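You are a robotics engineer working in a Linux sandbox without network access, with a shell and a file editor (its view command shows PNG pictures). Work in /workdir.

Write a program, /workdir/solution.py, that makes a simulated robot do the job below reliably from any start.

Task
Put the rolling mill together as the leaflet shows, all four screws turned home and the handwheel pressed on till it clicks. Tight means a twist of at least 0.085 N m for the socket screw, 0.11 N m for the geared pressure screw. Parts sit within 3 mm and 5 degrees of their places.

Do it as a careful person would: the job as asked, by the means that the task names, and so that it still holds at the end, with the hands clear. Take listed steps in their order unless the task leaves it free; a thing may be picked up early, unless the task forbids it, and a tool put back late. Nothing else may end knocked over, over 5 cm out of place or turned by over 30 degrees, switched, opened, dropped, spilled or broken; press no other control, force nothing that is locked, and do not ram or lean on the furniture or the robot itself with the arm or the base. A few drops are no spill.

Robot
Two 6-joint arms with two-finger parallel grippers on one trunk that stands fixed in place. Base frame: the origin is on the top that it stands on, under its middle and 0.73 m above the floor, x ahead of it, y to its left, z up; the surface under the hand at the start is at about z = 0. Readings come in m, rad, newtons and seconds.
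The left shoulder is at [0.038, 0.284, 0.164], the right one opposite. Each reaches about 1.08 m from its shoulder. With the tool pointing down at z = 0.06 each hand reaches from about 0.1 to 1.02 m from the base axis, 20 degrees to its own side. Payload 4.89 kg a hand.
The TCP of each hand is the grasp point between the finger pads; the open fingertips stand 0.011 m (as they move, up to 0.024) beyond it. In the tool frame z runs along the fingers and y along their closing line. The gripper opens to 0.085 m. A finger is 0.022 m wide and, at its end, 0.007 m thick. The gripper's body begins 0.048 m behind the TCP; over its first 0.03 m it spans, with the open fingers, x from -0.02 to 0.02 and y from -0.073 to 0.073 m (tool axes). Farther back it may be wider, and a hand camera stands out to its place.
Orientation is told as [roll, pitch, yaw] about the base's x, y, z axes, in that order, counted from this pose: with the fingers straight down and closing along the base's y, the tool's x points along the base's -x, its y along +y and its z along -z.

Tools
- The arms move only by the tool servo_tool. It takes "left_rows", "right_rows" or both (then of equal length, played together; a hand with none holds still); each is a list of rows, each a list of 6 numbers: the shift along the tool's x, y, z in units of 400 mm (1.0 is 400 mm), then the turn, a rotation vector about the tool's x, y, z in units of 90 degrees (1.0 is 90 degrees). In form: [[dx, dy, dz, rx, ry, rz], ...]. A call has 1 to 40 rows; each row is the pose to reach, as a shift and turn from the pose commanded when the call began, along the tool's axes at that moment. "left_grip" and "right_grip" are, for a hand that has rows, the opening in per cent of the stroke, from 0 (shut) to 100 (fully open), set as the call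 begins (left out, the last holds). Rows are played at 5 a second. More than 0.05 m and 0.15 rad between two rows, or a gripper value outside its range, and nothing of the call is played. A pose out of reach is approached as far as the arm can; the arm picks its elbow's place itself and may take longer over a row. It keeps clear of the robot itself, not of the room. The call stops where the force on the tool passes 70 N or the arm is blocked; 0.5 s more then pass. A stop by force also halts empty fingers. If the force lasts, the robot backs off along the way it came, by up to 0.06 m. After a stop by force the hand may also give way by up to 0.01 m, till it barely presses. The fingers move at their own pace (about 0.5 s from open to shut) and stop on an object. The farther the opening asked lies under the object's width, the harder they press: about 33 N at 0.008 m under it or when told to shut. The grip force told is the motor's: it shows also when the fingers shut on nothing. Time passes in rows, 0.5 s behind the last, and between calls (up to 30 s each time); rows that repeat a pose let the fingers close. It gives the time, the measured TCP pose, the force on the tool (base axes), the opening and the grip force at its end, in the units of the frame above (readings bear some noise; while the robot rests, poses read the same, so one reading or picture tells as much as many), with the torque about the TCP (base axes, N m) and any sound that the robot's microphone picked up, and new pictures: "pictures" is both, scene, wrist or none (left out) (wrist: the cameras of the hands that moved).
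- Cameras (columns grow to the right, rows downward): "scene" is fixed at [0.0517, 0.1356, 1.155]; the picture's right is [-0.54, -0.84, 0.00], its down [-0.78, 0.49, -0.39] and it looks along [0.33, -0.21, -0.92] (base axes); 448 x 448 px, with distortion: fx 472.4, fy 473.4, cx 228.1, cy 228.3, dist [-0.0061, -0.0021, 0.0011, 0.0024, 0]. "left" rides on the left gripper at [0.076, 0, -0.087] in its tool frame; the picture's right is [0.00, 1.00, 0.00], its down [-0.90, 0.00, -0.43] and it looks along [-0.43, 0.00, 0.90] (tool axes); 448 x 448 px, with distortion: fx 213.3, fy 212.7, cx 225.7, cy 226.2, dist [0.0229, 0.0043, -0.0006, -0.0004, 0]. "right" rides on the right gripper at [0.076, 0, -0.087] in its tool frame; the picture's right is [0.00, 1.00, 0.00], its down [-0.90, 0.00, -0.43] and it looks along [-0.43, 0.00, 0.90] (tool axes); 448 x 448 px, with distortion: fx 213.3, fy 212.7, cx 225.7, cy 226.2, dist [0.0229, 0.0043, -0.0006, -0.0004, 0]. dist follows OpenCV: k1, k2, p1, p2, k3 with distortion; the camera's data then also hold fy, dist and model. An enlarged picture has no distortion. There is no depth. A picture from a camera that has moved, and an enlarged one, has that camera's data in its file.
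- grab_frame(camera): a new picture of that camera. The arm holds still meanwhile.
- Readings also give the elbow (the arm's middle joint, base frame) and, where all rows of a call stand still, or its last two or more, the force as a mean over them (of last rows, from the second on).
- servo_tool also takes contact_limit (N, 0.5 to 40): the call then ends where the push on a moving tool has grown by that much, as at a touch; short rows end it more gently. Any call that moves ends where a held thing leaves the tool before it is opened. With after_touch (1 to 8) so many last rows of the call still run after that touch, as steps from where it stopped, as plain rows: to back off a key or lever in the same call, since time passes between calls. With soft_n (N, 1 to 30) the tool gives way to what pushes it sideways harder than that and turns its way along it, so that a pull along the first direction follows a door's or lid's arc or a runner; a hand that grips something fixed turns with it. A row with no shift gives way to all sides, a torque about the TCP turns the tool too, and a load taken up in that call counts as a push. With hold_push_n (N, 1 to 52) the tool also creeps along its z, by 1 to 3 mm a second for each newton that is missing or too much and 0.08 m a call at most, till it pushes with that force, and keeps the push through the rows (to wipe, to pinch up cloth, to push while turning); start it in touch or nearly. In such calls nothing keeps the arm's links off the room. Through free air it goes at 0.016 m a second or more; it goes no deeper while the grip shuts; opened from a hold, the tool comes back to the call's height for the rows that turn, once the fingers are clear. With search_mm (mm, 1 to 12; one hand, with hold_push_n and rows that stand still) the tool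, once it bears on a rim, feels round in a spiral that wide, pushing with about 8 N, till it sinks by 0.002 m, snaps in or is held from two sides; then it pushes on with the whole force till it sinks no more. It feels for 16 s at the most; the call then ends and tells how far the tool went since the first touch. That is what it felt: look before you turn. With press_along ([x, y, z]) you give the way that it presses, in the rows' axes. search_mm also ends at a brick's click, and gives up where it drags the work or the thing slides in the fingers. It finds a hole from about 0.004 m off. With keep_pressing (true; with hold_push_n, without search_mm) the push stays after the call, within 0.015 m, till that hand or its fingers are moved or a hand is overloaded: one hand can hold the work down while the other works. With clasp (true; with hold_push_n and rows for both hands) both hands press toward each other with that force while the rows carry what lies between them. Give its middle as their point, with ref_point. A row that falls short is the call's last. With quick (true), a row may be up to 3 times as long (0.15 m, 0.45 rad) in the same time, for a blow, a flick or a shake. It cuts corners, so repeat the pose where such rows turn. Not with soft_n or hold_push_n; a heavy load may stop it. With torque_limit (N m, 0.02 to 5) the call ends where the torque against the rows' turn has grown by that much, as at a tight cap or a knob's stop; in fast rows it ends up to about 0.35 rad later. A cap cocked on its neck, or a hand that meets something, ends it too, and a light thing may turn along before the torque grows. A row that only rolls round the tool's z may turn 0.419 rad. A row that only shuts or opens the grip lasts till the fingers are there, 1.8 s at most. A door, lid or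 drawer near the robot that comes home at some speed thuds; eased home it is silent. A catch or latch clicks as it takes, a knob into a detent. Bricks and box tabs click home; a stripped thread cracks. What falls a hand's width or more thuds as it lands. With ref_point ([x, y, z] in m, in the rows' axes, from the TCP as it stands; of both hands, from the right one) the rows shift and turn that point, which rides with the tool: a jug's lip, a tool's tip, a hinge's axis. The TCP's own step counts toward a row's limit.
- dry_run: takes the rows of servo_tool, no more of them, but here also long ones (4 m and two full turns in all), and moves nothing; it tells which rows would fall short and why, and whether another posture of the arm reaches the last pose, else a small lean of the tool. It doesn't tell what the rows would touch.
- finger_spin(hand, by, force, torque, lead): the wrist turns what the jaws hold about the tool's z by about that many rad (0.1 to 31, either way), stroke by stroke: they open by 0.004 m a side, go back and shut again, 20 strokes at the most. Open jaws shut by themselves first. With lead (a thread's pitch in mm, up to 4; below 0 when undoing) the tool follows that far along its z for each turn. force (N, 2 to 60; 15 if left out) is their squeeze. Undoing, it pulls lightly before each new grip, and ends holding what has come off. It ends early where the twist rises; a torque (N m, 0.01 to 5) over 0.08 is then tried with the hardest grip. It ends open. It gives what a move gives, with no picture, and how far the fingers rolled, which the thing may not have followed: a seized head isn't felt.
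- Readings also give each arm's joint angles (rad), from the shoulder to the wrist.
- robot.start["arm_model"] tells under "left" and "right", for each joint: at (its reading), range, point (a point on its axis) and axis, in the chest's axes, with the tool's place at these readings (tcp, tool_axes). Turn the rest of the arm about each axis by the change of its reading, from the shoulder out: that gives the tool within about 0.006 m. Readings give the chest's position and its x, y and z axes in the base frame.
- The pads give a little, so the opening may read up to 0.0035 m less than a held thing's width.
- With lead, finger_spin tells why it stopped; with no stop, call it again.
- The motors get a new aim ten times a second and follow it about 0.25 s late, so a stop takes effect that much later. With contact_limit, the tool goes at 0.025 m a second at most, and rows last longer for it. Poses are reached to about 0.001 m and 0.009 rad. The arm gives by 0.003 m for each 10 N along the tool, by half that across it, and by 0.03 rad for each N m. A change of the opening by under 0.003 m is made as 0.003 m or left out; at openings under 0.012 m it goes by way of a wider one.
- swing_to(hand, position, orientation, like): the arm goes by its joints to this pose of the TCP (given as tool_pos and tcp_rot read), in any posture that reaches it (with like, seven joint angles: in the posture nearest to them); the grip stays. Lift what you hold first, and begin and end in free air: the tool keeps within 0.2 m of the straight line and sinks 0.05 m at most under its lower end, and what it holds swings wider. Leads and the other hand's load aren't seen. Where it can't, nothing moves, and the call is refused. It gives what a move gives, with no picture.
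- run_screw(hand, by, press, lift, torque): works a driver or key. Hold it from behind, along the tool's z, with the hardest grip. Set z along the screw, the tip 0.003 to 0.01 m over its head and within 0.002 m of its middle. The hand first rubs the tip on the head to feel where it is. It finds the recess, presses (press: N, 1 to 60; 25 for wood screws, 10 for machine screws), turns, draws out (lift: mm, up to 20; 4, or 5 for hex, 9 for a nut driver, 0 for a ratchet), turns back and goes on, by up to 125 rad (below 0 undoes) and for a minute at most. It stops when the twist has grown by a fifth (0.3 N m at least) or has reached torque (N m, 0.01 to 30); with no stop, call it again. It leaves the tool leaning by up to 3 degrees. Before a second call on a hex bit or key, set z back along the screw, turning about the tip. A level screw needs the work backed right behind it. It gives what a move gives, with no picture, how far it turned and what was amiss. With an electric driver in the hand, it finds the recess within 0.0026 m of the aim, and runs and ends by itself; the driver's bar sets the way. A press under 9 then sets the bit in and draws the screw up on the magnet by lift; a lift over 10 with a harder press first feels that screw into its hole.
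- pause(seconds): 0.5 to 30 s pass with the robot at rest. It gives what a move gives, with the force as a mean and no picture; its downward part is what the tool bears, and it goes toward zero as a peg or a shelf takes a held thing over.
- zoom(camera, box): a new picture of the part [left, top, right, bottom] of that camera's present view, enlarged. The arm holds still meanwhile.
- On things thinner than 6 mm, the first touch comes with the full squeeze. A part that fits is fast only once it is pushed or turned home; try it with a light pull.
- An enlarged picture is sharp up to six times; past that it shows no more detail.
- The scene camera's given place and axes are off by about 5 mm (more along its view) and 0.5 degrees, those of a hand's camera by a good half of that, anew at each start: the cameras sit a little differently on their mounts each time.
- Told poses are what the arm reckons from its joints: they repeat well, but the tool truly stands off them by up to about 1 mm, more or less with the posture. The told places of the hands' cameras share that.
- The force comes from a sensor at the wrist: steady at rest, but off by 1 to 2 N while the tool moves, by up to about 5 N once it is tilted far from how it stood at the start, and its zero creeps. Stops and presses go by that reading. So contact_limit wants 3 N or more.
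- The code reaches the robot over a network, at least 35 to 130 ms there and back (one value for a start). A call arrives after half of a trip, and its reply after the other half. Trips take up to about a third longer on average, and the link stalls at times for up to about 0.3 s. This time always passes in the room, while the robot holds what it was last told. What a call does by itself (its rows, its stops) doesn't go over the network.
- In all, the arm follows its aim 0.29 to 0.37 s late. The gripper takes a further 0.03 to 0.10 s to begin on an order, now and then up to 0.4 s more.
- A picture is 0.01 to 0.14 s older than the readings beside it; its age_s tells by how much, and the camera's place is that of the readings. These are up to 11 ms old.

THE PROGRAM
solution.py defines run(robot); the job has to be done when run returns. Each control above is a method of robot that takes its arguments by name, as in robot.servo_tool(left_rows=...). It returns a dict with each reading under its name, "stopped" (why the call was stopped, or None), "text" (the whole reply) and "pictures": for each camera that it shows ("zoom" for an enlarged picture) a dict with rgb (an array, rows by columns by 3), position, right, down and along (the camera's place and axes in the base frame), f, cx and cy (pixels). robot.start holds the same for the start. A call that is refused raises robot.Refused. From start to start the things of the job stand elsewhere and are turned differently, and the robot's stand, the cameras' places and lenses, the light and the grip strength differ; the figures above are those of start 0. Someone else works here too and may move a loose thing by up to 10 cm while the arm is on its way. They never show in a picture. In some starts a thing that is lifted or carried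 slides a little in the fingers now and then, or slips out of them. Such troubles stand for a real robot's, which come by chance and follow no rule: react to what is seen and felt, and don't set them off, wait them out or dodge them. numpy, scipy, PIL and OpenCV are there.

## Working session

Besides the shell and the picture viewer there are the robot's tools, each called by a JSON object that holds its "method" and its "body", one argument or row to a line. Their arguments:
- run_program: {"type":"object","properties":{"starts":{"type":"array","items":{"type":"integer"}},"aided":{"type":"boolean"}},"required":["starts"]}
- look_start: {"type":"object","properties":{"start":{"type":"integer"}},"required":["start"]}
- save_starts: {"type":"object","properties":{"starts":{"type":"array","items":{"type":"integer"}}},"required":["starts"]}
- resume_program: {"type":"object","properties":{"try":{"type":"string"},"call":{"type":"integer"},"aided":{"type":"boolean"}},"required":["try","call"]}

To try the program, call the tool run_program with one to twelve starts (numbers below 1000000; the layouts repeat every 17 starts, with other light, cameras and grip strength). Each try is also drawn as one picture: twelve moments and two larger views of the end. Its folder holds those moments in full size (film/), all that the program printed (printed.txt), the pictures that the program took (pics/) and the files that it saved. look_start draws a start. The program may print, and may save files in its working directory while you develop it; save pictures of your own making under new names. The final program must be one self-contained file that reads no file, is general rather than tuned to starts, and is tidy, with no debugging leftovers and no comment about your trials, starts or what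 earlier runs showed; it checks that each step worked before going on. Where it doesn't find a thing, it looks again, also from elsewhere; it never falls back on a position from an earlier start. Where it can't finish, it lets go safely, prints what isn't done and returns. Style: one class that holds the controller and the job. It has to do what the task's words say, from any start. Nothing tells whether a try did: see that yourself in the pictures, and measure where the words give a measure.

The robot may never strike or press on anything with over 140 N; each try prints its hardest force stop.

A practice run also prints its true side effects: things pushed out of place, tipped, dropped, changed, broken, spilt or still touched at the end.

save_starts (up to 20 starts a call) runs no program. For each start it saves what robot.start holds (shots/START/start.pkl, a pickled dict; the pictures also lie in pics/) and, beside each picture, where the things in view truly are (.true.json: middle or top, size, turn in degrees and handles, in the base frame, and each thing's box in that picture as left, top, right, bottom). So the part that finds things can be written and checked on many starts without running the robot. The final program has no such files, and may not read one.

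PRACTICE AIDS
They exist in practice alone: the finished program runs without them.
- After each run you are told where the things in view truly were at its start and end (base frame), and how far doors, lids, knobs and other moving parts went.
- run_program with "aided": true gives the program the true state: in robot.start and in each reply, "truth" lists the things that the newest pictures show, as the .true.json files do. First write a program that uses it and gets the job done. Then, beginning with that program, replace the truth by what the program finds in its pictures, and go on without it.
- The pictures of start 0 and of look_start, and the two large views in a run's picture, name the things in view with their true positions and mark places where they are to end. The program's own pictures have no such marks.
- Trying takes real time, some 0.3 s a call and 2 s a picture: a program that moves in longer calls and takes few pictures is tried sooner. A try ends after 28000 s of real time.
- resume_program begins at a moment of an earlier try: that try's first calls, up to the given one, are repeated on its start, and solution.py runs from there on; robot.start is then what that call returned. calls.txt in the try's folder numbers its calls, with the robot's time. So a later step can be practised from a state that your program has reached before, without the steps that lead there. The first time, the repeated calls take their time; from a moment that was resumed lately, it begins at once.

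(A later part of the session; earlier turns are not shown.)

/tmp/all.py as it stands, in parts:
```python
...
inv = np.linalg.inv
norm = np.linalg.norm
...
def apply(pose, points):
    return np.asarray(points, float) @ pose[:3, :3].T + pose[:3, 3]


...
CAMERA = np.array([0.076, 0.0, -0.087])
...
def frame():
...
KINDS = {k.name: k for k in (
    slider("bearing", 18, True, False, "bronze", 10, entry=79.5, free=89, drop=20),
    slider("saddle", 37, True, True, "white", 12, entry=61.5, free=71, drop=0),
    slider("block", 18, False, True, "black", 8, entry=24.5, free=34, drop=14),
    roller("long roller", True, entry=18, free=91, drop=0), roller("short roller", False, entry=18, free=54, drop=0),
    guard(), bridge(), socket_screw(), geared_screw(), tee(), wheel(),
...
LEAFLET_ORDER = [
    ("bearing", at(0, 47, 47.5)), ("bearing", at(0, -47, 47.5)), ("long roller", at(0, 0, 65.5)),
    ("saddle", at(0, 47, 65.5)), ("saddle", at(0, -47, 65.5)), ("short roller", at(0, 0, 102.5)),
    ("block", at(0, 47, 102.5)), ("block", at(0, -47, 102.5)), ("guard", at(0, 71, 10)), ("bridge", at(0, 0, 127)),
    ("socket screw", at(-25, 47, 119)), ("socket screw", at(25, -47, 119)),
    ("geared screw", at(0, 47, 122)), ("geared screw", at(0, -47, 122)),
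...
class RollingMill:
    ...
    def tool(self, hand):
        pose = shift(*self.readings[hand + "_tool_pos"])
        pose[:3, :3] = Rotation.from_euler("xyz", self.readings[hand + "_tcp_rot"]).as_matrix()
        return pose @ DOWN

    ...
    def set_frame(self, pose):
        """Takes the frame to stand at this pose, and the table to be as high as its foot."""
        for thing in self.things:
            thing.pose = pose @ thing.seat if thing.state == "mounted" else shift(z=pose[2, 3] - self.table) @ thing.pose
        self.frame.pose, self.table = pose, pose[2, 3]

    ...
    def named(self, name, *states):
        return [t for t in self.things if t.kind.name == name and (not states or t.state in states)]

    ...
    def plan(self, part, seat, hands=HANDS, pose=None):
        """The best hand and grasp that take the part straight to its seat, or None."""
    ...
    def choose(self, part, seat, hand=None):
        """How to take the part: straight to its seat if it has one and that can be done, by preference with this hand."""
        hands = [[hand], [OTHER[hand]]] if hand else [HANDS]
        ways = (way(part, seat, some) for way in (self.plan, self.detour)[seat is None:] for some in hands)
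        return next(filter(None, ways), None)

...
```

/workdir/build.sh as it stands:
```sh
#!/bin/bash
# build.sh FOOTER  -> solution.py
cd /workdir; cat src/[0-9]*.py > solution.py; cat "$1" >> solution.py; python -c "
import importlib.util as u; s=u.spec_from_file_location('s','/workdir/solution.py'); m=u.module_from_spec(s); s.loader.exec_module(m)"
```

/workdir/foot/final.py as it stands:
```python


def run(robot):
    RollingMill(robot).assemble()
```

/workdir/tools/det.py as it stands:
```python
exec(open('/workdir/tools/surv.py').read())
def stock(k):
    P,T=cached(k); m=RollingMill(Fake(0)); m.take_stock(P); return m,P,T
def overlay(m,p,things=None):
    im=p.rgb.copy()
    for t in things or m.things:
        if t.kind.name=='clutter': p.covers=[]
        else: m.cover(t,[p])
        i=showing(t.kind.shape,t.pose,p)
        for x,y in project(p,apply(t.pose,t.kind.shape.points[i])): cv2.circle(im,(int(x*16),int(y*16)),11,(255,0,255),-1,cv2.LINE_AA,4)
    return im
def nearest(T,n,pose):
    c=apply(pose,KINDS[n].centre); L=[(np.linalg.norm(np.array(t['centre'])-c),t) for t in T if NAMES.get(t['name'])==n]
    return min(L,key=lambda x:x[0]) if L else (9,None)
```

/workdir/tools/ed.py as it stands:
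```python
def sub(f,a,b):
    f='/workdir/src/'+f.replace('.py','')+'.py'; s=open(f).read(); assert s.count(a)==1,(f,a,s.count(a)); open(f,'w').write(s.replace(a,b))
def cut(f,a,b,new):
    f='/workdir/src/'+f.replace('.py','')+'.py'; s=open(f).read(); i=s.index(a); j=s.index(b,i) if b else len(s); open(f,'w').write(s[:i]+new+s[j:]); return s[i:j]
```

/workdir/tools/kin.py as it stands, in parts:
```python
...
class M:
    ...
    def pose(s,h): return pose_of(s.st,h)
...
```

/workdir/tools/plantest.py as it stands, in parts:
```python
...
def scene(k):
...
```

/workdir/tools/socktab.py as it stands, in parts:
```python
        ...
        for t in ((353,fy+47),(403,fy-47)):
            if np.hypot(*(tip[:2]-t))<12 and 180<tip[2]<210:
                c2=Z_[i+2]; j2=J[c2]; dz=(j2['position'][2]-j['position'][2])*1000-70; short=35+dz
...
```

```bash
cd /workdir; sed -i 's/180<tip\[2\]<210/160<tip[2]<190/' tools/socktab.py; rm /tmp/w.png; python tools/socktab.py | cut -c1-150; sed -n 113,120p src/30_parts.py
```

```text
040_start68 378 lean  -45 tip z 171 short 10.8 calls 8 [1.2, 0.9, 2.3, 1.0, 0.9, 1.3, 1.9, 1.1]
040_start68 479 lean   30 tip z 172 short 12.8 calls 8 [1.0, 1.0, 2.3, 0.9, 1.4, 1.1, 1.9, 1.3]
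040_start68 789 lean  -75 tip z 173 short 20.6 calls 8 [1.0, 1.0, 2.3, 0.9, 0.9, 1.1, 2.0, 1.1]
040_start75 548 lean  -30 tip z 173 short 10.1 calls 8 [1.0, 0.9, 2.3, 0.9, 1.6, 1.1, 1.9, 1.2]
040_start75 665 lean   45 tip z 171 short 20.2 calls 8 [1.9, 1.7, 2.3, 0.9, 1.1, 1.0, 1.9, 1.1]
040_start82 524 lean   45 tip z 173 short -35.8 calls 35 [1.5, 0.9, 1.4, 0.9, 1.0, 1.4, 0.9, 0.9, 1.5, 0.9, 0.9, 1.5, 0.9, 1.0, 1.5, 0.9, 0.9, 1.5, 0.
040_start82 561 lean   26 tip z 172 short 33.2 calls 8 [1.4, 0.9, 2.4, 0.9, 0.9, 1.1, 1.9, 1.2]
040_start82 672 lean   75 tip z 174 short 17.5 calls 8 [1.1, 0.9, 2.3, 0.9, 1.2, 1.1, 1.9, 1.3]
040_start82 820 lean  -75 tip z 173 short 18.2 calls 8 [1.1, 1.0, 2.3, 0.9, 1.1, 1.2, 1.9, 1.3]
042_start102 438 lean  -45 tip z 171 short 34.3 calls 14 [1.3, 0.9, 1.5, 1.0, 1.0, 1.6, 1.0, 1.0, 2.4, 0.9, 1.4, 1.2, 1.9, 1.4]
042_start102 731 lean   75 tip z 172 short 35.5 calls 11 [1.6, 1.0, 2.4, 1.0, 1.0, 2.3, 1.0, 1.0, 1.2, 2.0, 1.3]
042_start103 502 lean   45 tip z 170 short 15.0 calls 8 [1.1, 1.0, 2.3, 0.9, 0.9, 1.2, 1.9, 1.3]
042_start103 655 lean   45 tip z 171 short 13.8 calls 8 [1.3, 0.9, 2.4, 0.9, 1.3, 1.1, 2.0, 1.1]
042_start106 536 lean   75 tip z 173 short 19.9 calls 8 [1.1, 1.0, 2.4, 1.0, 1.2, 1.2, 1.9, 1.2]
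042_start106 663 lean  -30 tip z 172 short 9.9 calls 8 [1.2, 1.0, 2.4, 1.0, 1.6, 1.1, 2.0, 1.4]
042_start118 425 lean   45 tip z 172 short 15.4 calls 8 [1.0, 0.9, 2.2, 0.9, 0.8, 1.1, 1.9, 1.2]
042_start118 564 lean   75 tip z 173 short 16.0 calls 8 [1.1, 0.9, 2.3, 0.8, 1.1, 1.0, 1.9, 1.2]
043_start105 470 lean   75 tip z 173 short 17.6 calls 8 [1.1, 0.9, 2.3, 0.9, 0.9, 1.1, 1.9, 1.1]
043_start105 577 lean   45 tip z 171 short 14.5 calls 8 [1.1, 0.9, 2.3, 0.9, 1.5, 1.1, 1.9, 1.3]
043_start107 471 lean   75 tip z 173 short 15.7 calls 8 [1.1, 0.8, 2.3, 0.9, 1.1, 1.0, 1.9, 1.3]
043_start107 582 lean   45 tip z 171 short 15.2 calls 8 [1.0, 0.9, 2.2, 0.9, 1.3, 1.1, 1.8, 1.1]
043_start109 500 lean  -30 tip z 173 short 13.3 calls 8 [1.1, 1.0, 2.3, 0.9, 1.4, 1.1, 1.9, 1.3]
043_start109 616 lean   45 tip z 170 short 16.5 calls 8 [1.3, 1.1, 2.4, 0.9, 1.3, 1.2, 1.9, 1.1]
043_start117 564 lean   75 tip z 172 short 15.8 calls 8 [1.2, 1.0, 2.3, 1.0, 0.9, 1.2, 1.9, 1.3]
043_start117 677 lean  -75 tip z 173 short 19.4 calls 8 [1.1, 1.0, 2.3, 1.0, 0.9, 1.2, 1.9, 1.4]
044_start111 482 lean   74 tip z 173 short 15.8 calls 8 [1.1, 0.8, 2.3, 0.8, 0.8, 1.2, 1.9, 1.0]
044_start111 592 lean   75 tip z 172 short 13.8 calls 8 [1.0, 0.9, 2.2, 0.8, 0.8, 1.1, 1.8, 1.2]
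044_start113 407 lean   75 tip z 173 short 48.1 calls 14 [2.0, 0.2, 4.3, 2.0, 2.1, 1.8, 1.1, 2.0, 1.0, 4.3, 2.5, 0.1, 4.5, 2.2]
044_start113 459 lean   75 tip z 173 short 15.2 calls 8 [1.1, 0.9, 2.2, 0.9, 1.0, 1.1, 1.8, 1.3]
044_start113 571 lean  -75 tip z 173 short 16.3 calls 14 [1.0, 0.8, 1.7, 0.8, 0.9, 1.6, 0.9, 0.8, 2.3, 0.8, 1.1, 1.1, 1.8, 1.1]
044_start114 432 lean   75 tip z 174 short 15.7 calls 11 [1.1, 0.9, 2.4, 0.9, 1.0, 2.3, 0.9, 1.1, 1.1, 1.9, 1.2]
044_start114 542 lean   75 tip z 172 short 18.6 calls 8 [1.1, 0.9, 2.3, 1.0, 0.9, 1.1, 1.9, 1.3]
044_start115 510 lean   45 tip z 171 short 15.4 calls 8 [1.1, 0.9, 2.3, 1.0, 0.9, 1.1, 1.9, 1.1]
044_start115 662 lean   75 tip z 172 short 17.1 calls 8 [1.2, 0.9, 2.3, 1.0, 0.9, 1.1, 1.9, 1.1]
045_start104 457 lean  -45 tip z 172 short 14.8 calls 8 [1.0, 1.1, 2.3, 0.9, 1.1, 1.1, 1.8, 1.3]
045_start104 604 lean   45 tip z 171 short 14.2 calls 8 [1.1, 0.9, 2.2, 0.9, 1.3, 1.1, 1.9, 1.2]
045_start108 469 lean   74 tip z 173 short 11.2 calls 8 [1.2, 1.0, 2.3, 1.0, 1.0, 1.1, 2.0, 1.4]
045_start108 591 lean   75 tip z 172 short 17.2 calls 8 [1.1, 1.0, 2.4, 0.9, 1.0, 1.2, 1.9, 1.4]
045_start110 496 lean   45 tip z 171 short 15.1 calls 8 [1.3, 0.9, 2.3, 0.9, 1.1, 1.1, 2.0, 1.3]
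045_start110 554 lean   30 tip z 172 short 14.2 calls 8 [1.3, 0.9, 2.3, 0.8, 1.5, 1.1, 2.0, 1.1]
045_start110 688 lean   44 tip z 172 short 13.5 calls 8 [1.0, 1.0, 2.2, 1.0, 1.4, 1.1, 1.9, 1.3]
045_start112 487 lean   75 tip z 172 short 16.4 calls 8 [1.1, 1.0, 2.3, 1.0, 0.9, 1.2, 1.9, 1.2]
045_start112 599 lean   75 tip z 172 short 19.6 calls 8 [1.3, 1.0, 2.4, 0.9, 1.2, 1.2, 1.9, 1.2]
045_start116 447 lean  -30 tip z 171 short 12.6 calls 8 [1.0, 0.9, 2.2, 0.9, 1.4, 0.9, 1.9, 1.0]
045_start116 568 lean  -75 tip z 173 short 18.8 calls 8 [1.0, 0.9, 2.3, 0.9, 0.8, 1.1, 1.9, 1.0]
046_start119 594 lean   45 tip z 171 short 10.4 calls 26 [1.2, 0.9, 2.1, 1.0, 0.9, 2.0, 0.9, 0.9, 2.1, 0.9, 0.9, 2.3, 0.9, 0.9, 2.1, 0.9, 0.9, 2.3, 0.
046_start119 865 lean  -75 tip z 174 short 15.5 calls 8 [1.0, 1.0, 2.3, 0.9, 1.1, 1.1, 1.9, 1.3]
046_start120 440 lean   45 tip z 170 short 14.9 calls 11 [1.4, 1.0, 2.5, 1.0, 0.9, 2.4, 1.0, 1.6, 1.1, 2.0, 1.2]
046_start120 497 lean   30 tip z 171 short 12.9 calls 8 [1.1, 1.0, 2.4, 0.9, 1.4, 1.2, 1.9, 1.4]
046_start120 686 lean   75 tip z 173 short 18.5 calls 8 [1.1, 1.0, 2.3, 1.0, 1.2, 1.0, 1.9, 1.4]
046_start121 397 lean  -45 tip z 171 short 17.3 calls 8 [1.1, 1.0, 2.3, 0.9, 0.9, 1.1, 1.9, 1.1]
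046_start121 531 lean   44 tip z 171 short 12.5 calls 8 [1.2, 1.0, 2.3, 0.9, 1.3, 1.1, 2.0, 1.4]
046_start123 670 lean  -45 tip z 171 short 19.5 calls 8 [1.1, 1.0, 2.4, 1.0, 1.0, 1.5, 2.0, 1.2]
046_start123 791 lean   75 tip z 173 short 18.5 calls 8 [1.3, 1.0, 2.4, 1.0, 1.0, 1.2, 2.0, 1.2]
046_start127 452 lean   75 tip z 174 short 17.1 calls 8 [1.0, 1.0, 2.3, 0.9, 0.9, 1.1, 1.9, 1.3]
046_start127 582 lean   45 tip z 172 short 13.1 calls 8 [1.0, 0.9, 2.3, 0.9, 1.5, 1.1, 2.0, 1.2]
046_start134 616 lean   75 tip z 173 short 17.5 calls 11 [1.0, 1.0, 2.3, 1.0, 0.9, 2.4, 0.9, 1.2, 1.1, 2.0, 1.3]
046_start134 729 lean  -75 tip z 173 short 44.6 calls 14 [1.2, 1.0, 1.9, 0.9, 1.0, 1.7, 1.0, 0.9, 2.4, 0.9, 1.0, 1.1, 2.0, 1.3]
    solids = [rod(3, 0.8, 20, "dark"), rod(5, 20, 26, "dark"), rod(2.3, 0, 0.8, "dark")]
    grasps = []
    for lean, along in ((30, 21.6), (45, 23.3), (60, 26.0), (75, 29.0)):
        corner = np.array([-1.45 - 0.1 * along, 0, along])
        grasps += grips(corner + 11 * apply(turn("y", np.radians(lean)), X), Y, -Z, 10, [0], [lean], True)
    grasps += grips(23 * Z, Y, -X, 10, [4.1, 2.9, 1.7], [-6])
    for along, side, lean in itertools.product((2, 6, 11, 16, 21, 25), (1, -1), (0, 15, 30, 45)):
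        middle_held = along + side * min(11, 1.5 / np.tan(np.radians(lean + 1)))
```

View /tmp/w.png

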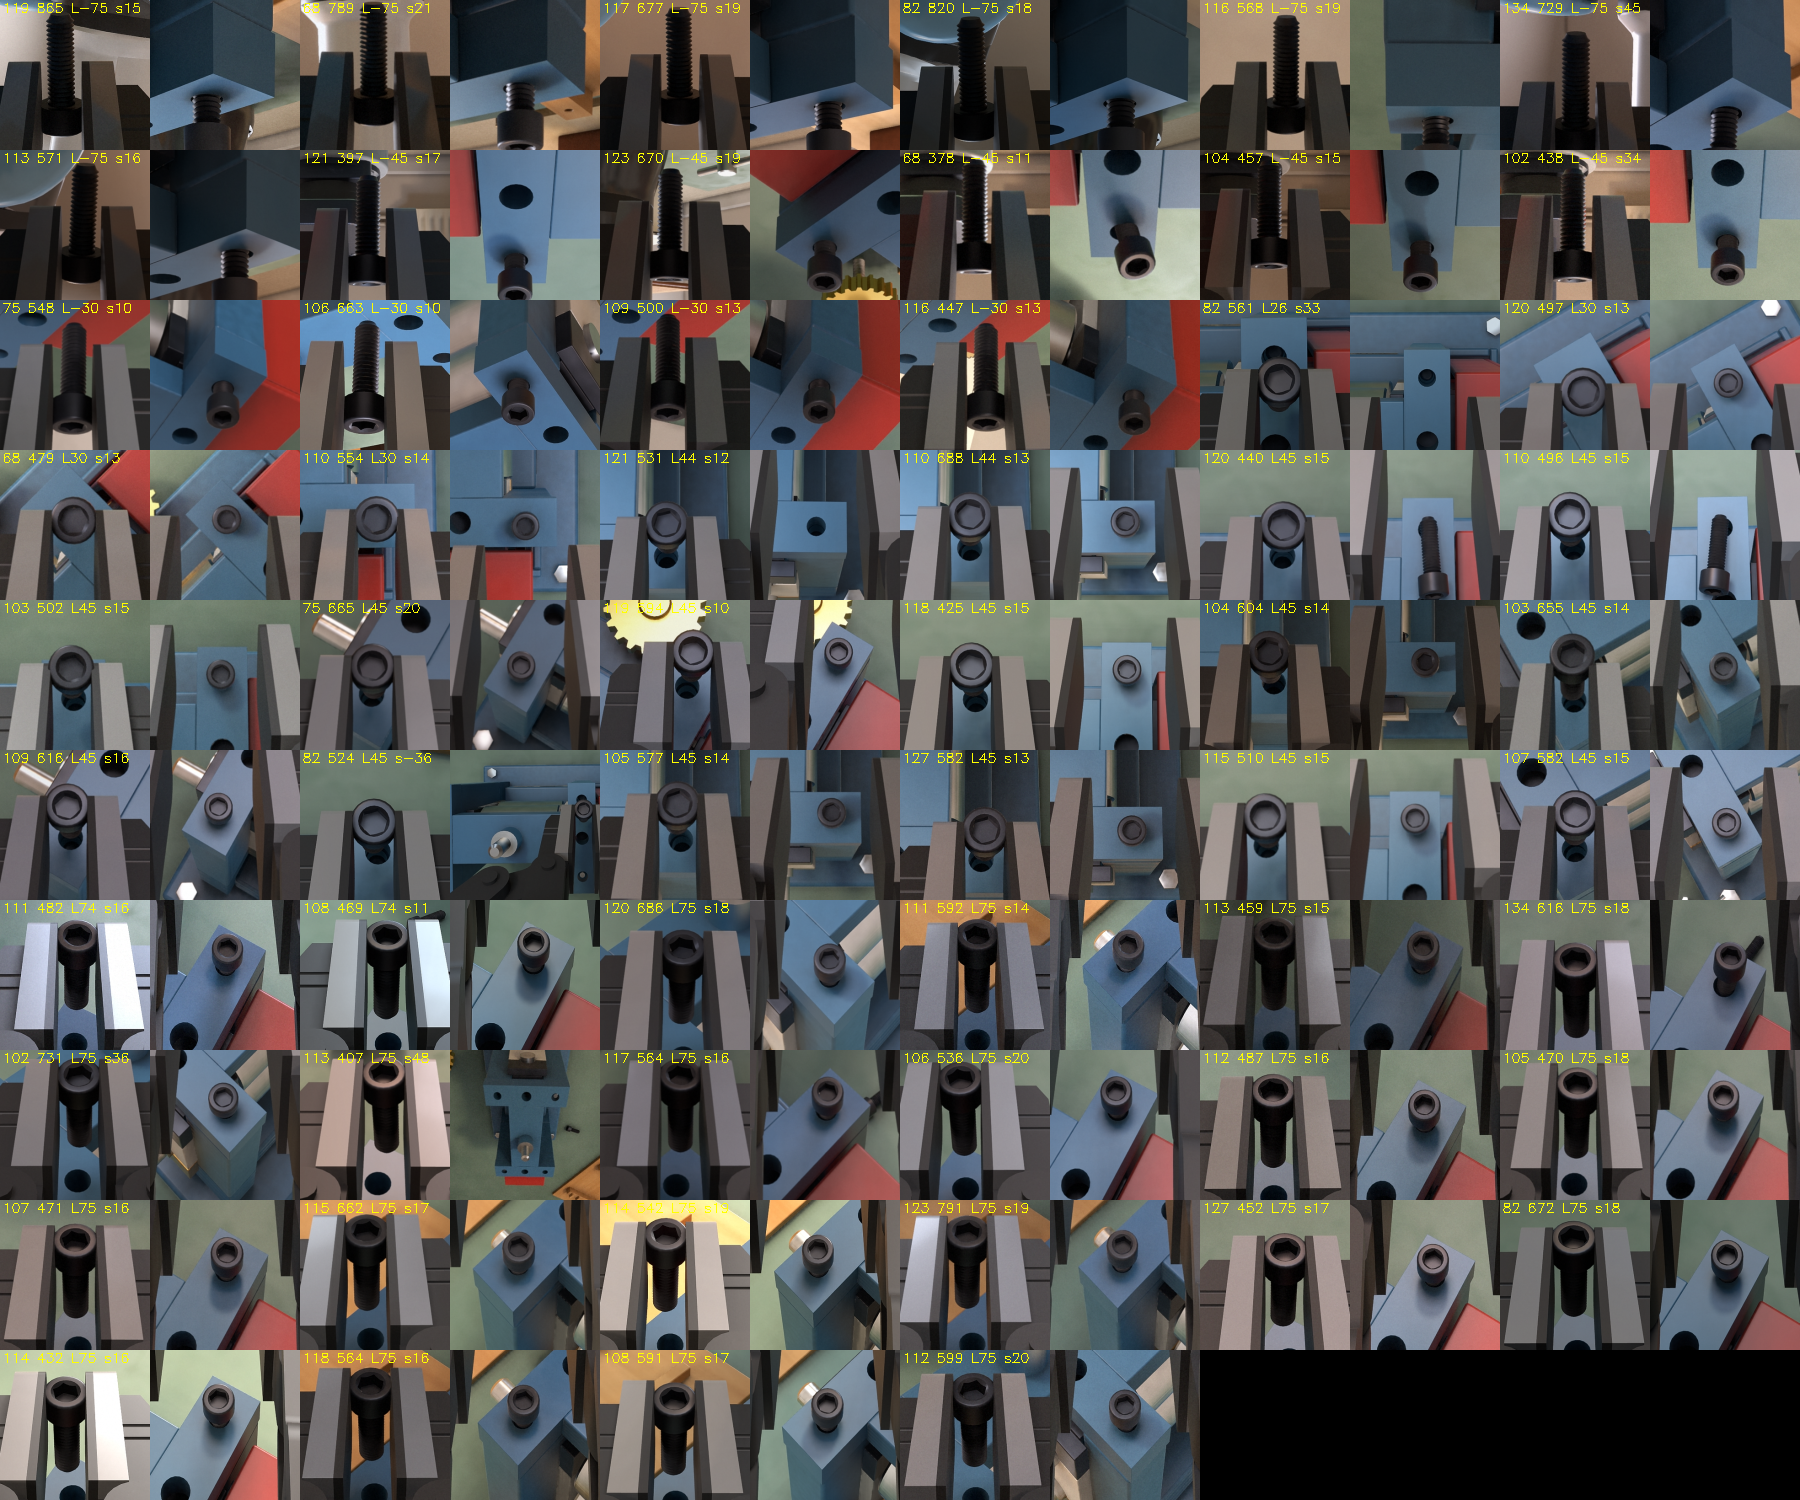

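```bash
cd /workdir; cat tools/plan2.sh; cat tools/plantest.py; cat tools/mock.py | head -60; cat tools/mock2.sh
```

```text
export OMP_NUM_THREADS=1 OPENBLAS_NUM_THREADS=1 OPENCV_FOR_THREADS_NUM=1; A=(); B=(); i=0
for k in "$@"; do if ((i++%2)); then B+=($k); else A+=($k); fi; done
python /workdir/tools/plantest.py ${A[@]} > /tmp/o1 2>&1 & python /workdir/tools/plantest.py ${B[@]} > /tmp/o2 2>&1; wait; cat /tmp/o1 /tmp/o2 | sort -n -s
exec(open('/workdir/tools/det.py').read())
def scene(k):
    L,wall,bare,outline=pickle.load(open(f'/tmp/st{k}.pkl','rb')); T=pickle.load(open(f'/tmp/sv{k}.pkl','rb'))[1]
    m=RollingMill(Fake(k)); m.wall,m.bare,m.outline=wall+0.006,bare,outline
    for n,p,st in L:
        if isinstance(n,tuple): m.add(clutter(*n),p,st); continue
        if n in NEEDED and nearest(T,n,p)[0]>0.02: continue
        m.add(KINDS[n],p,st)
    for t in T:
        n=NAMES.get(t['name'])
        if n in NEEDED and all(norm(middle(o)-t['centre'])>0.02 for o in m.named(n)):
            m.add(KINDS[n],shift(*t['centre'])@turn('z',np.radians(t['yaw']+90))@shift(*-KINDS[n].centre),'loose')
    m.frame=m.named('frame')[0]
    for h in HANDS: m.aims[h]=PARKING[h][0]
    m.cameras['right'].frame=m.frame.pose
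    return m,T
if __name__=='__main__':
  for k in map(int,sys.argv[1:]):
    m,T=scene(k); out=[]; t0=time.time()
    for name,seat in LEAFLET_ORDER:
        plans=[(m.plan(p,seat),p) for p in m.named(name,'loose')]
        c,part=min(plans,key=lambda p:p[0].cost if p[0] else 99); tag=''
        if c is None:
            c=m.detour(part,seat); tag='*'
        out.append(name[:3]+tag+(f'{c.hand[0]}{c.cost:.1f}' if c else f' NONE{(middle(part)*1000).round().astype(int).tolist()}'))
        if c: m.cameras[c.hand].frame=m.frame.pose
        part.state,part.seat='mounted',seat; m.set_frame(m.frame.pose)
    print(k,'%.0fs'%(time.time()-t0),' '.join(out),flush=True)
_n=__name__; __name__='x'; exec(open('/workdir/tools/plantest.py').read())
import traceback
class Kin(Fake):
    def __init__(s,k):
        super().__init__(k); s.pose={h:PARKING[h][0] for h in HANDS}; s.w={h:85.0 for h in HANDS}; s.thing=0; s.t=0; s.strokes=0
    def reply(s,stopped=None):
        r=dict(stopped=stopped,text='',t=s.t)
        for h in HANDS:
            r[h+'_tool_pos']=s.pose[h][:3,3]; r[h+'_tcp_rot']=Rotation.from_matrix((s.pose[h]@DOWN)[:3,:3]).as_euler('xyz'); r[h+'_width']=s.w[h]*MM; r[h+'_ft_force']=[0,0,0]; r[h+'_torque']=[0,0,0]; q=joints(h,s.pose[h]); r[h+'_joint angles']=np.insert(q,2,0)
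        return r
    def servo_tool(s,**kw):
        stop=None
        for h in HANDS:
            if h+'_rows' in kw:
                R=np.array([[0]*6]+kw[h+'_rows'])*ROW_UNITS; assert len(R)<=41; s.t+=0.2*len(R)+0.5
                for a,b in zip(R,R[1:]):
                    d=untwist(inv(twist(a))@twist(b)); assert norm(d[:3])<0.0501 and (norm(d[3:])<0.1501 or (norm(d[:5])<1e-4 and abs(d[5])<0.419)),d
                s.pose[h]=s.pose[h]@twist(R[-1])
                if h+'_grip' in kw: s.w[h]=kw[h+'_grip']*0.85 or s.thing
        if 'torque_limit' in kw:
            s.strokes+=1; stop='torque' if s.strokes>2 else None
        return s.reply(stop)
    def zoom(s,camera,box):
        P=s.pose[camera]@s.mount[camera]
        return dict(pictures=dict(zoom=dict(rgb=np.zeros((448,448,3),np.uint8),position=P[:3,3],right=P[:3,0],down=P[:3,1],along=P[:3,2],f=500.,cx=224.,cy=224.)))
class M(Dev):
    def match(s,thing,pics,*a,**k): s.cover(thing,pics); return thing.pose,0.7
    def examine(s,*a): return True
    def tighten(s,*a): return True
    def press_wheel(s,w): s.clicked=True; return super().press_wheel(w)
    def calibrate(s,hand): s.cameras[hand].frame=s.frame.pose
    def grip(s,part,c): s.robot._r.thing=c.grasp.width; s.tags+=c.hand[0]+'*'*bool(c.put); return super().grip(part,c)
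    def drive(s,part): s.robot._r.thing=part.kind.thread.width; s.robot._r.strokes=0; return super().drive(part)
    carried=[]
    def route(s,hand,goal,then=()):
        legs=super().route(hand,goal,then)
        if legs and s.held and s.held.hand==hand:
            P=np.array([p[:3,3] for leg in legs for p in leg]); L=norm(np.diff(P,axis=0),axis=1).sum(); s.carried=s.carried+[(L,P[:,2].max())]
            if P[:,2].max()>0.41 and os.environ.get('WHY'):
                a,b=legs[0][0],goal; print(s.held.part.kind.name,hand,a[:3,3].round(2),joints(hand,a),b[:3,3].round(2),joints(hand,b))
                a=shift(z=0.1)@a; W=s.scenery(); oa=limbs(OTHER[hand],s.angles(OTHER[hand]))
                print('   ',[(round(1000*s.clearance(W,hand,p,36,[(s.held.part.kind.bulk,s.held.grip)],other_arm=[oa])),round(1000*own_room(hand,limbs(hand,joints(hand,p)),apply(p,gripper(36).points)[::3])),round(1000*between(limbs(hand,joints(hand,p)),oa)),round(1000*distances(TRUNK,limbs(hand,joints(hand,p)).centres[4:15],slice(3)).min()-35),round(1000*p[0,3])) for p in sweep(hand,a,shift(z=0.03)@b)[::3] if joints(hand,p) is not None])
            if L>0.75 or P[:,2].max()>0.3: s.tags+='(%.0f,%.0f)'%(100*L,100*P[:,2].max())
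        return legs
    def report(s,e): s.tags+=f'<{e}>'; raise KeyError
for k in map(int,sys.argv[1:]):
    m0,T=scene(k); os.makedirs(f'/tmp/off/{k}',exist_ok=True); os.chdir(f'/tmp/off/{k}'); r=Kin(k); m=M(r); r.mount={h:m.cameras[h].mount for h in HANDS}
    m.readings.update(r.reply()); m.aims=dict(r.pose); out=[]; t0=time.time()
    for a in('things','frame','wall','bare','outline'): setattr(m,a,getattr(m0,a))
    for name,seat in LEAFLET_ORDER:
        m.tags=''; m.log('STEP',name)
        try: m.step(name,seat)
        except KeyError:
            p=m.held.part if m.held else (m.named(name,'loose') or [None])[0]; m.held=None
            if p: m.tags+=str((middle(p)*1000).round().astype(int).tolist()); p.state,p.seat='mounted',seat; m.set_frame(m.frame.pose)
        out.append(name[:3]+':'+m.tags)
    m.withdraw(); print(k,'%.0fs'%(time.time()-t0),'t%.0f'%r.t,'L%.1f'%sum(c[0] for c in m.carried),' '.join(out),flush=True)
export OMP_NUM_THREADS=1 OPENBLAS_NUM_THREADS=1 OPENCV_FOR_THREADS_NUM=1; A=(); B=(); i=0
for k in "$@"; do if ((i++%2)); then B+=($k); else A+=($k); fi; done
python /workdir/tools/mock.py ${A[@]} > /tmp/o1 2>&1 & python /workdir/tools/mock.py ${B[@]} > /tmp/o2 2>&1; wait; cat /tmp/o1 /tmp/o2 | sort -n -s
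```

```bash
cd /workdir; cat > /tmp/e3.py <<'E'
exec(open('/workdir/tools/ed.py').read())
sub('30_parts','''Y, -Z, 10, [0], [lean], True)
''','''Y, -Z, 10, [0], [lean], True)
    # Where the camera looks straight down on the head, it can't tell how the shank hangs.
    for grasp in grasps:
        eye = apply(grasp.pose, CAMERA)
        grasp.cost += 2.5 * (eye[2] > 0.95 * norm(eye))
''')
E
python /tmp/e3.py; cat > tools/sockplan.py <<'E'
__name__='x'; exec(open('/workdir/tools/plantest.py').read())
S=KINDS['socket screw']
def lean(g): return round(np.degrees(np.arccos(-g.pose[2,2]))*np.sign(g.pose[2,0]))
def blind(g): e=apply(g.pose,CAMERA); return e[2]>0.95*norm(e)
if sys.argv[1]=='0': print([(lean(g),round(g.cost,1),bool(blind(g))) for g in S.grasps if g.mounts])
for k in map(int,sys.argv[1:]):
    res=[]
    for pen in (0,1):
        for g in S.grasps:
            if g.mounts and blind(g): g.cost+=2.5*(2*pen-1)
        m,T=scene(k); out=[]; m.cameras['left'].frame=m.frame.pose
        for name,seat in LEAFLET_ORDER[:12]:
            part=m.named(name,'loose')[0]
            if name=='socket screw':
                plans=[(m.plan(p,seat),p) for p in m.named(name,'loose')]
                c,part=min(plans,key=lambda p:p[0].cost if p[0] else 99)
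                out.append(f'{c.hand[0]}{lean(c.grasp):+d} c{c.cost:.1f} s{c.place.short:.0f}' if c else 'detour')
            part.state,part.seat='mounted',seat; m.set_frame(m.frame.pose)
        res.append(' / '.join(out))
    print(k,'   ->   '.join(res),flush=True)
E
export OMP_NUM_THREADS=1 OPENBLAS_NUM_THREADS=1; python tools/sockplan.py 0 2 4 6 8 10 12 14 16 > /tmp/o1 2>&1 & sleep 1; python tools/sockplan.py 1 3 5 7 9 11 13 15 > /tmp/o2 2>&1; wait; cat /tmp/o1 /tmp/o2
```

```text
[(-30, np.float64(1.0), False), (-45, np.float64(1.5), False), (60, np.float64(2.0), False), (-60, np.float64(2.0), False), (75, np.float64(2.5), False), (-75, np.float64(2.5), False), (30, np.float64(3.5), True), (45, np.float64(4.0), True)]
0 r+45 c4.1 s14 / detour   ->   l-45 c4.5 s14 / detour
2 r+75 c4.8 s14 / detour   ->   r+75 c4.8 s14 / detour
4 detour / detour   ->   detour / detour
6 r+75 c7.0 s14 / detour   ->   r+75 c7.0 s14 / detour
8 detour / detour   ->   detour / detour
10 r+75 c5.1 s14 / detour   ->   r+75 c5.1 s14 / detour
12 l+75 c7.0 s14 / detour   ->   l+75 c7.0 s14 / detour
14 l+45 c3.2 s14 / detour   ->   r-30 c3.8 s8 / detour
16 detour / detour   ->   detour / detour
1 r+45 c3.2 s14 / detour   ->   r+75 c4.3 s14 / detour
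3 l+75 c4.5 s14 / detour   ->   l+75 c4.5 s14 / detour
5 l+75 c4.5 s14 / detour   ->   l+75 c4.5 s14 / detour
7 r-30 c3.9 s8 / detour   ->   r-30 c3.9 s8 / detour
9 detour / detour   ->   detour / detour
11 r+75 c5.0 s14 / detour   ->   r+75 c5.0 s14 / detour
13 r+45 c4.9 s14 / detour   ->   r-45 c6.3 s12 / detour
15 r+75 c6.2 s14 / detour   ->   r+75 c6.2 s14 / detour
```

```bash
cd /workdir; cat > tools/sockplan2.py <<'E'
__name__='x'; exec(open('/workdir/tools/plantest.py').read())
S=KINDS['socket screw']
def lean(g): return round(np.degrees(np.arccos(-g.pose[2,2]))*np.sign(g.pose[2,0]))
for k in map(int,sys.argv[1:]):
    m,T=scene(k); out=[]; m.cameras['left'].frame=m.frame.pose
    for name,seat in LEAFLET_ORDER[:12]:
        part=m.named(name,'loose')[0]
        if name=='socket screw':
            plans=[(m.plan(p,seat),p) for p in m.named(name,'loose')]
            c,part=min(plans,key=lambda p:p[0].cost if p[0] else 99); tag=''
            for _ in range(3):
                c=m.choose(part,seat,c.hand if c else None)
                if not c or not c.put: break
                part.pose=c.put.tool@inv(c.tool)@part.pose; tag+='*'
            out.append(f'{tag}{c.hand[0]}{lean(c.grasp):+d} c{c.cost:.1f}' if c else 'NONE')
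        part.state,part.seat='mounted',seat; m.set_frame(m.frame.pose)
    print(k,' / '.join(out),flush=True)
E
export OMP_NUM_THREADS=1 OPENBLAS_NUM_THREADS=1; python tools/sockplan2.py 0 2 4 6 8 10 12 14 16 > /tmp/o1 2>&1 & sleep 1; python tools/sockplan2.py 1 3 5 7 9 11 13 15 > /tmp/o2 2>&1; wait; cat /tmp/o1 /tmp/o2
```

```text
0 l-45 c4.5 / NONE
2 r+75 c4.8 / *l+75 c4.4
4 NONE / NONE
6 r+75 c7.0 / *l+75 c4.5
8 *r-75 c6.2 / *r+75 c4.5
10 r+75 c5.1 / NONE
12 l+75 c7.0 / *l+75 c4.4
14 r-30 c3.8 / *l+75 c4.3
16 *r-75 c6.2 / NONE
1 r+75 c4.3 / NONE
3 l+75 c4.5 / *l-30 c3.7
5 l+75 c4.5 / *r-75 c6.4
7 r-30 c3.9 / *l+75 c4.3
9 *l+75 c4.1 / *r+75 c4.4
11 r+75 c5.0 / *l+75 c4.5
13 r-45 c6.3 / *r+75 c4.5
15 r+75 c6.2 / *l-75 c6.3
```

```bash
cd /workdir; sed 's/^for k in map/for g in S.grasps:\n    e=apply(g.pose,CAMERA)\n    if g.mounts and e[2]>0.95*norm(e): g.cost-=2.5\nS.grasps.sort(key=lambda g:g.cost)\nfor k in map/' tools/sockplan2.py > /tmp/sp3.py; export OMP_NUM_THREADS=1 OPENBLAS_NUM_THREADS=1; python /tmp/sp3.py 0 4 10 16 1 > /tmp/o3 2>&1 & sleep 1; timeout 200 python tools/mock.py 2 14 2>&1 | cut -c1-400; wait; cat /tmp/o3; ./build.sh foot/final.py; md5sum solution.py; awk 'length>130' solution.py | wc -l; diff /tmp/solution_046.py solution.py; cp solution.py /tmp/solution_047.py; rm -rf /tmp/src_047; cp -r src /tmp/src_047
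```

```text
2 28s t680 L6.9 bea:l bea:l lon:l sad:l sad:l*l sho:l blo:l blo:l gua:l bri:l soc:l soc:l*l gea:l gea:l tee:r whe:r
14 25s t745 L8.3 bea:r bea:r*r lon:r sad:r sad:r sho:r blo:r blo:r gua:r(46,31) bri:r soc:r(72,33) soc:r*r gea:l gea:r*l(50,34) tee:r whe:r
0 r+45 c4.1 / NONE
4 NONE / NONE
10 r+75 c5.1 / NONE
16 *r-75 c6.2 / NONE
1 r+45 c3.2 / NONE
fd3a7503db582127056c16bb0f27a150  solution.py
0
630a631,634
>     # Where the camera looks straight down on the head, it can't tell how the shank hangs.
>     for grasp in grasps:
>         eye = apply(grasp.pose, CAMERA)
>         grasp.cost += 2.5 * (eye[2] > 0.95 * norm(eye))
1488c1492,1493
<         near, options = joints(hand, others[-1] if others else self.tool(hand)), []
---
>         postures = [self.angles(hand)] + [joints(hand, tool) for tool in others]
>         near, options = [q for q in postures if q is not None][-1], []
2355c2360
<             except (RuntimeError, self.robot.Refused) as error:
---
>             except Exception as error:
```

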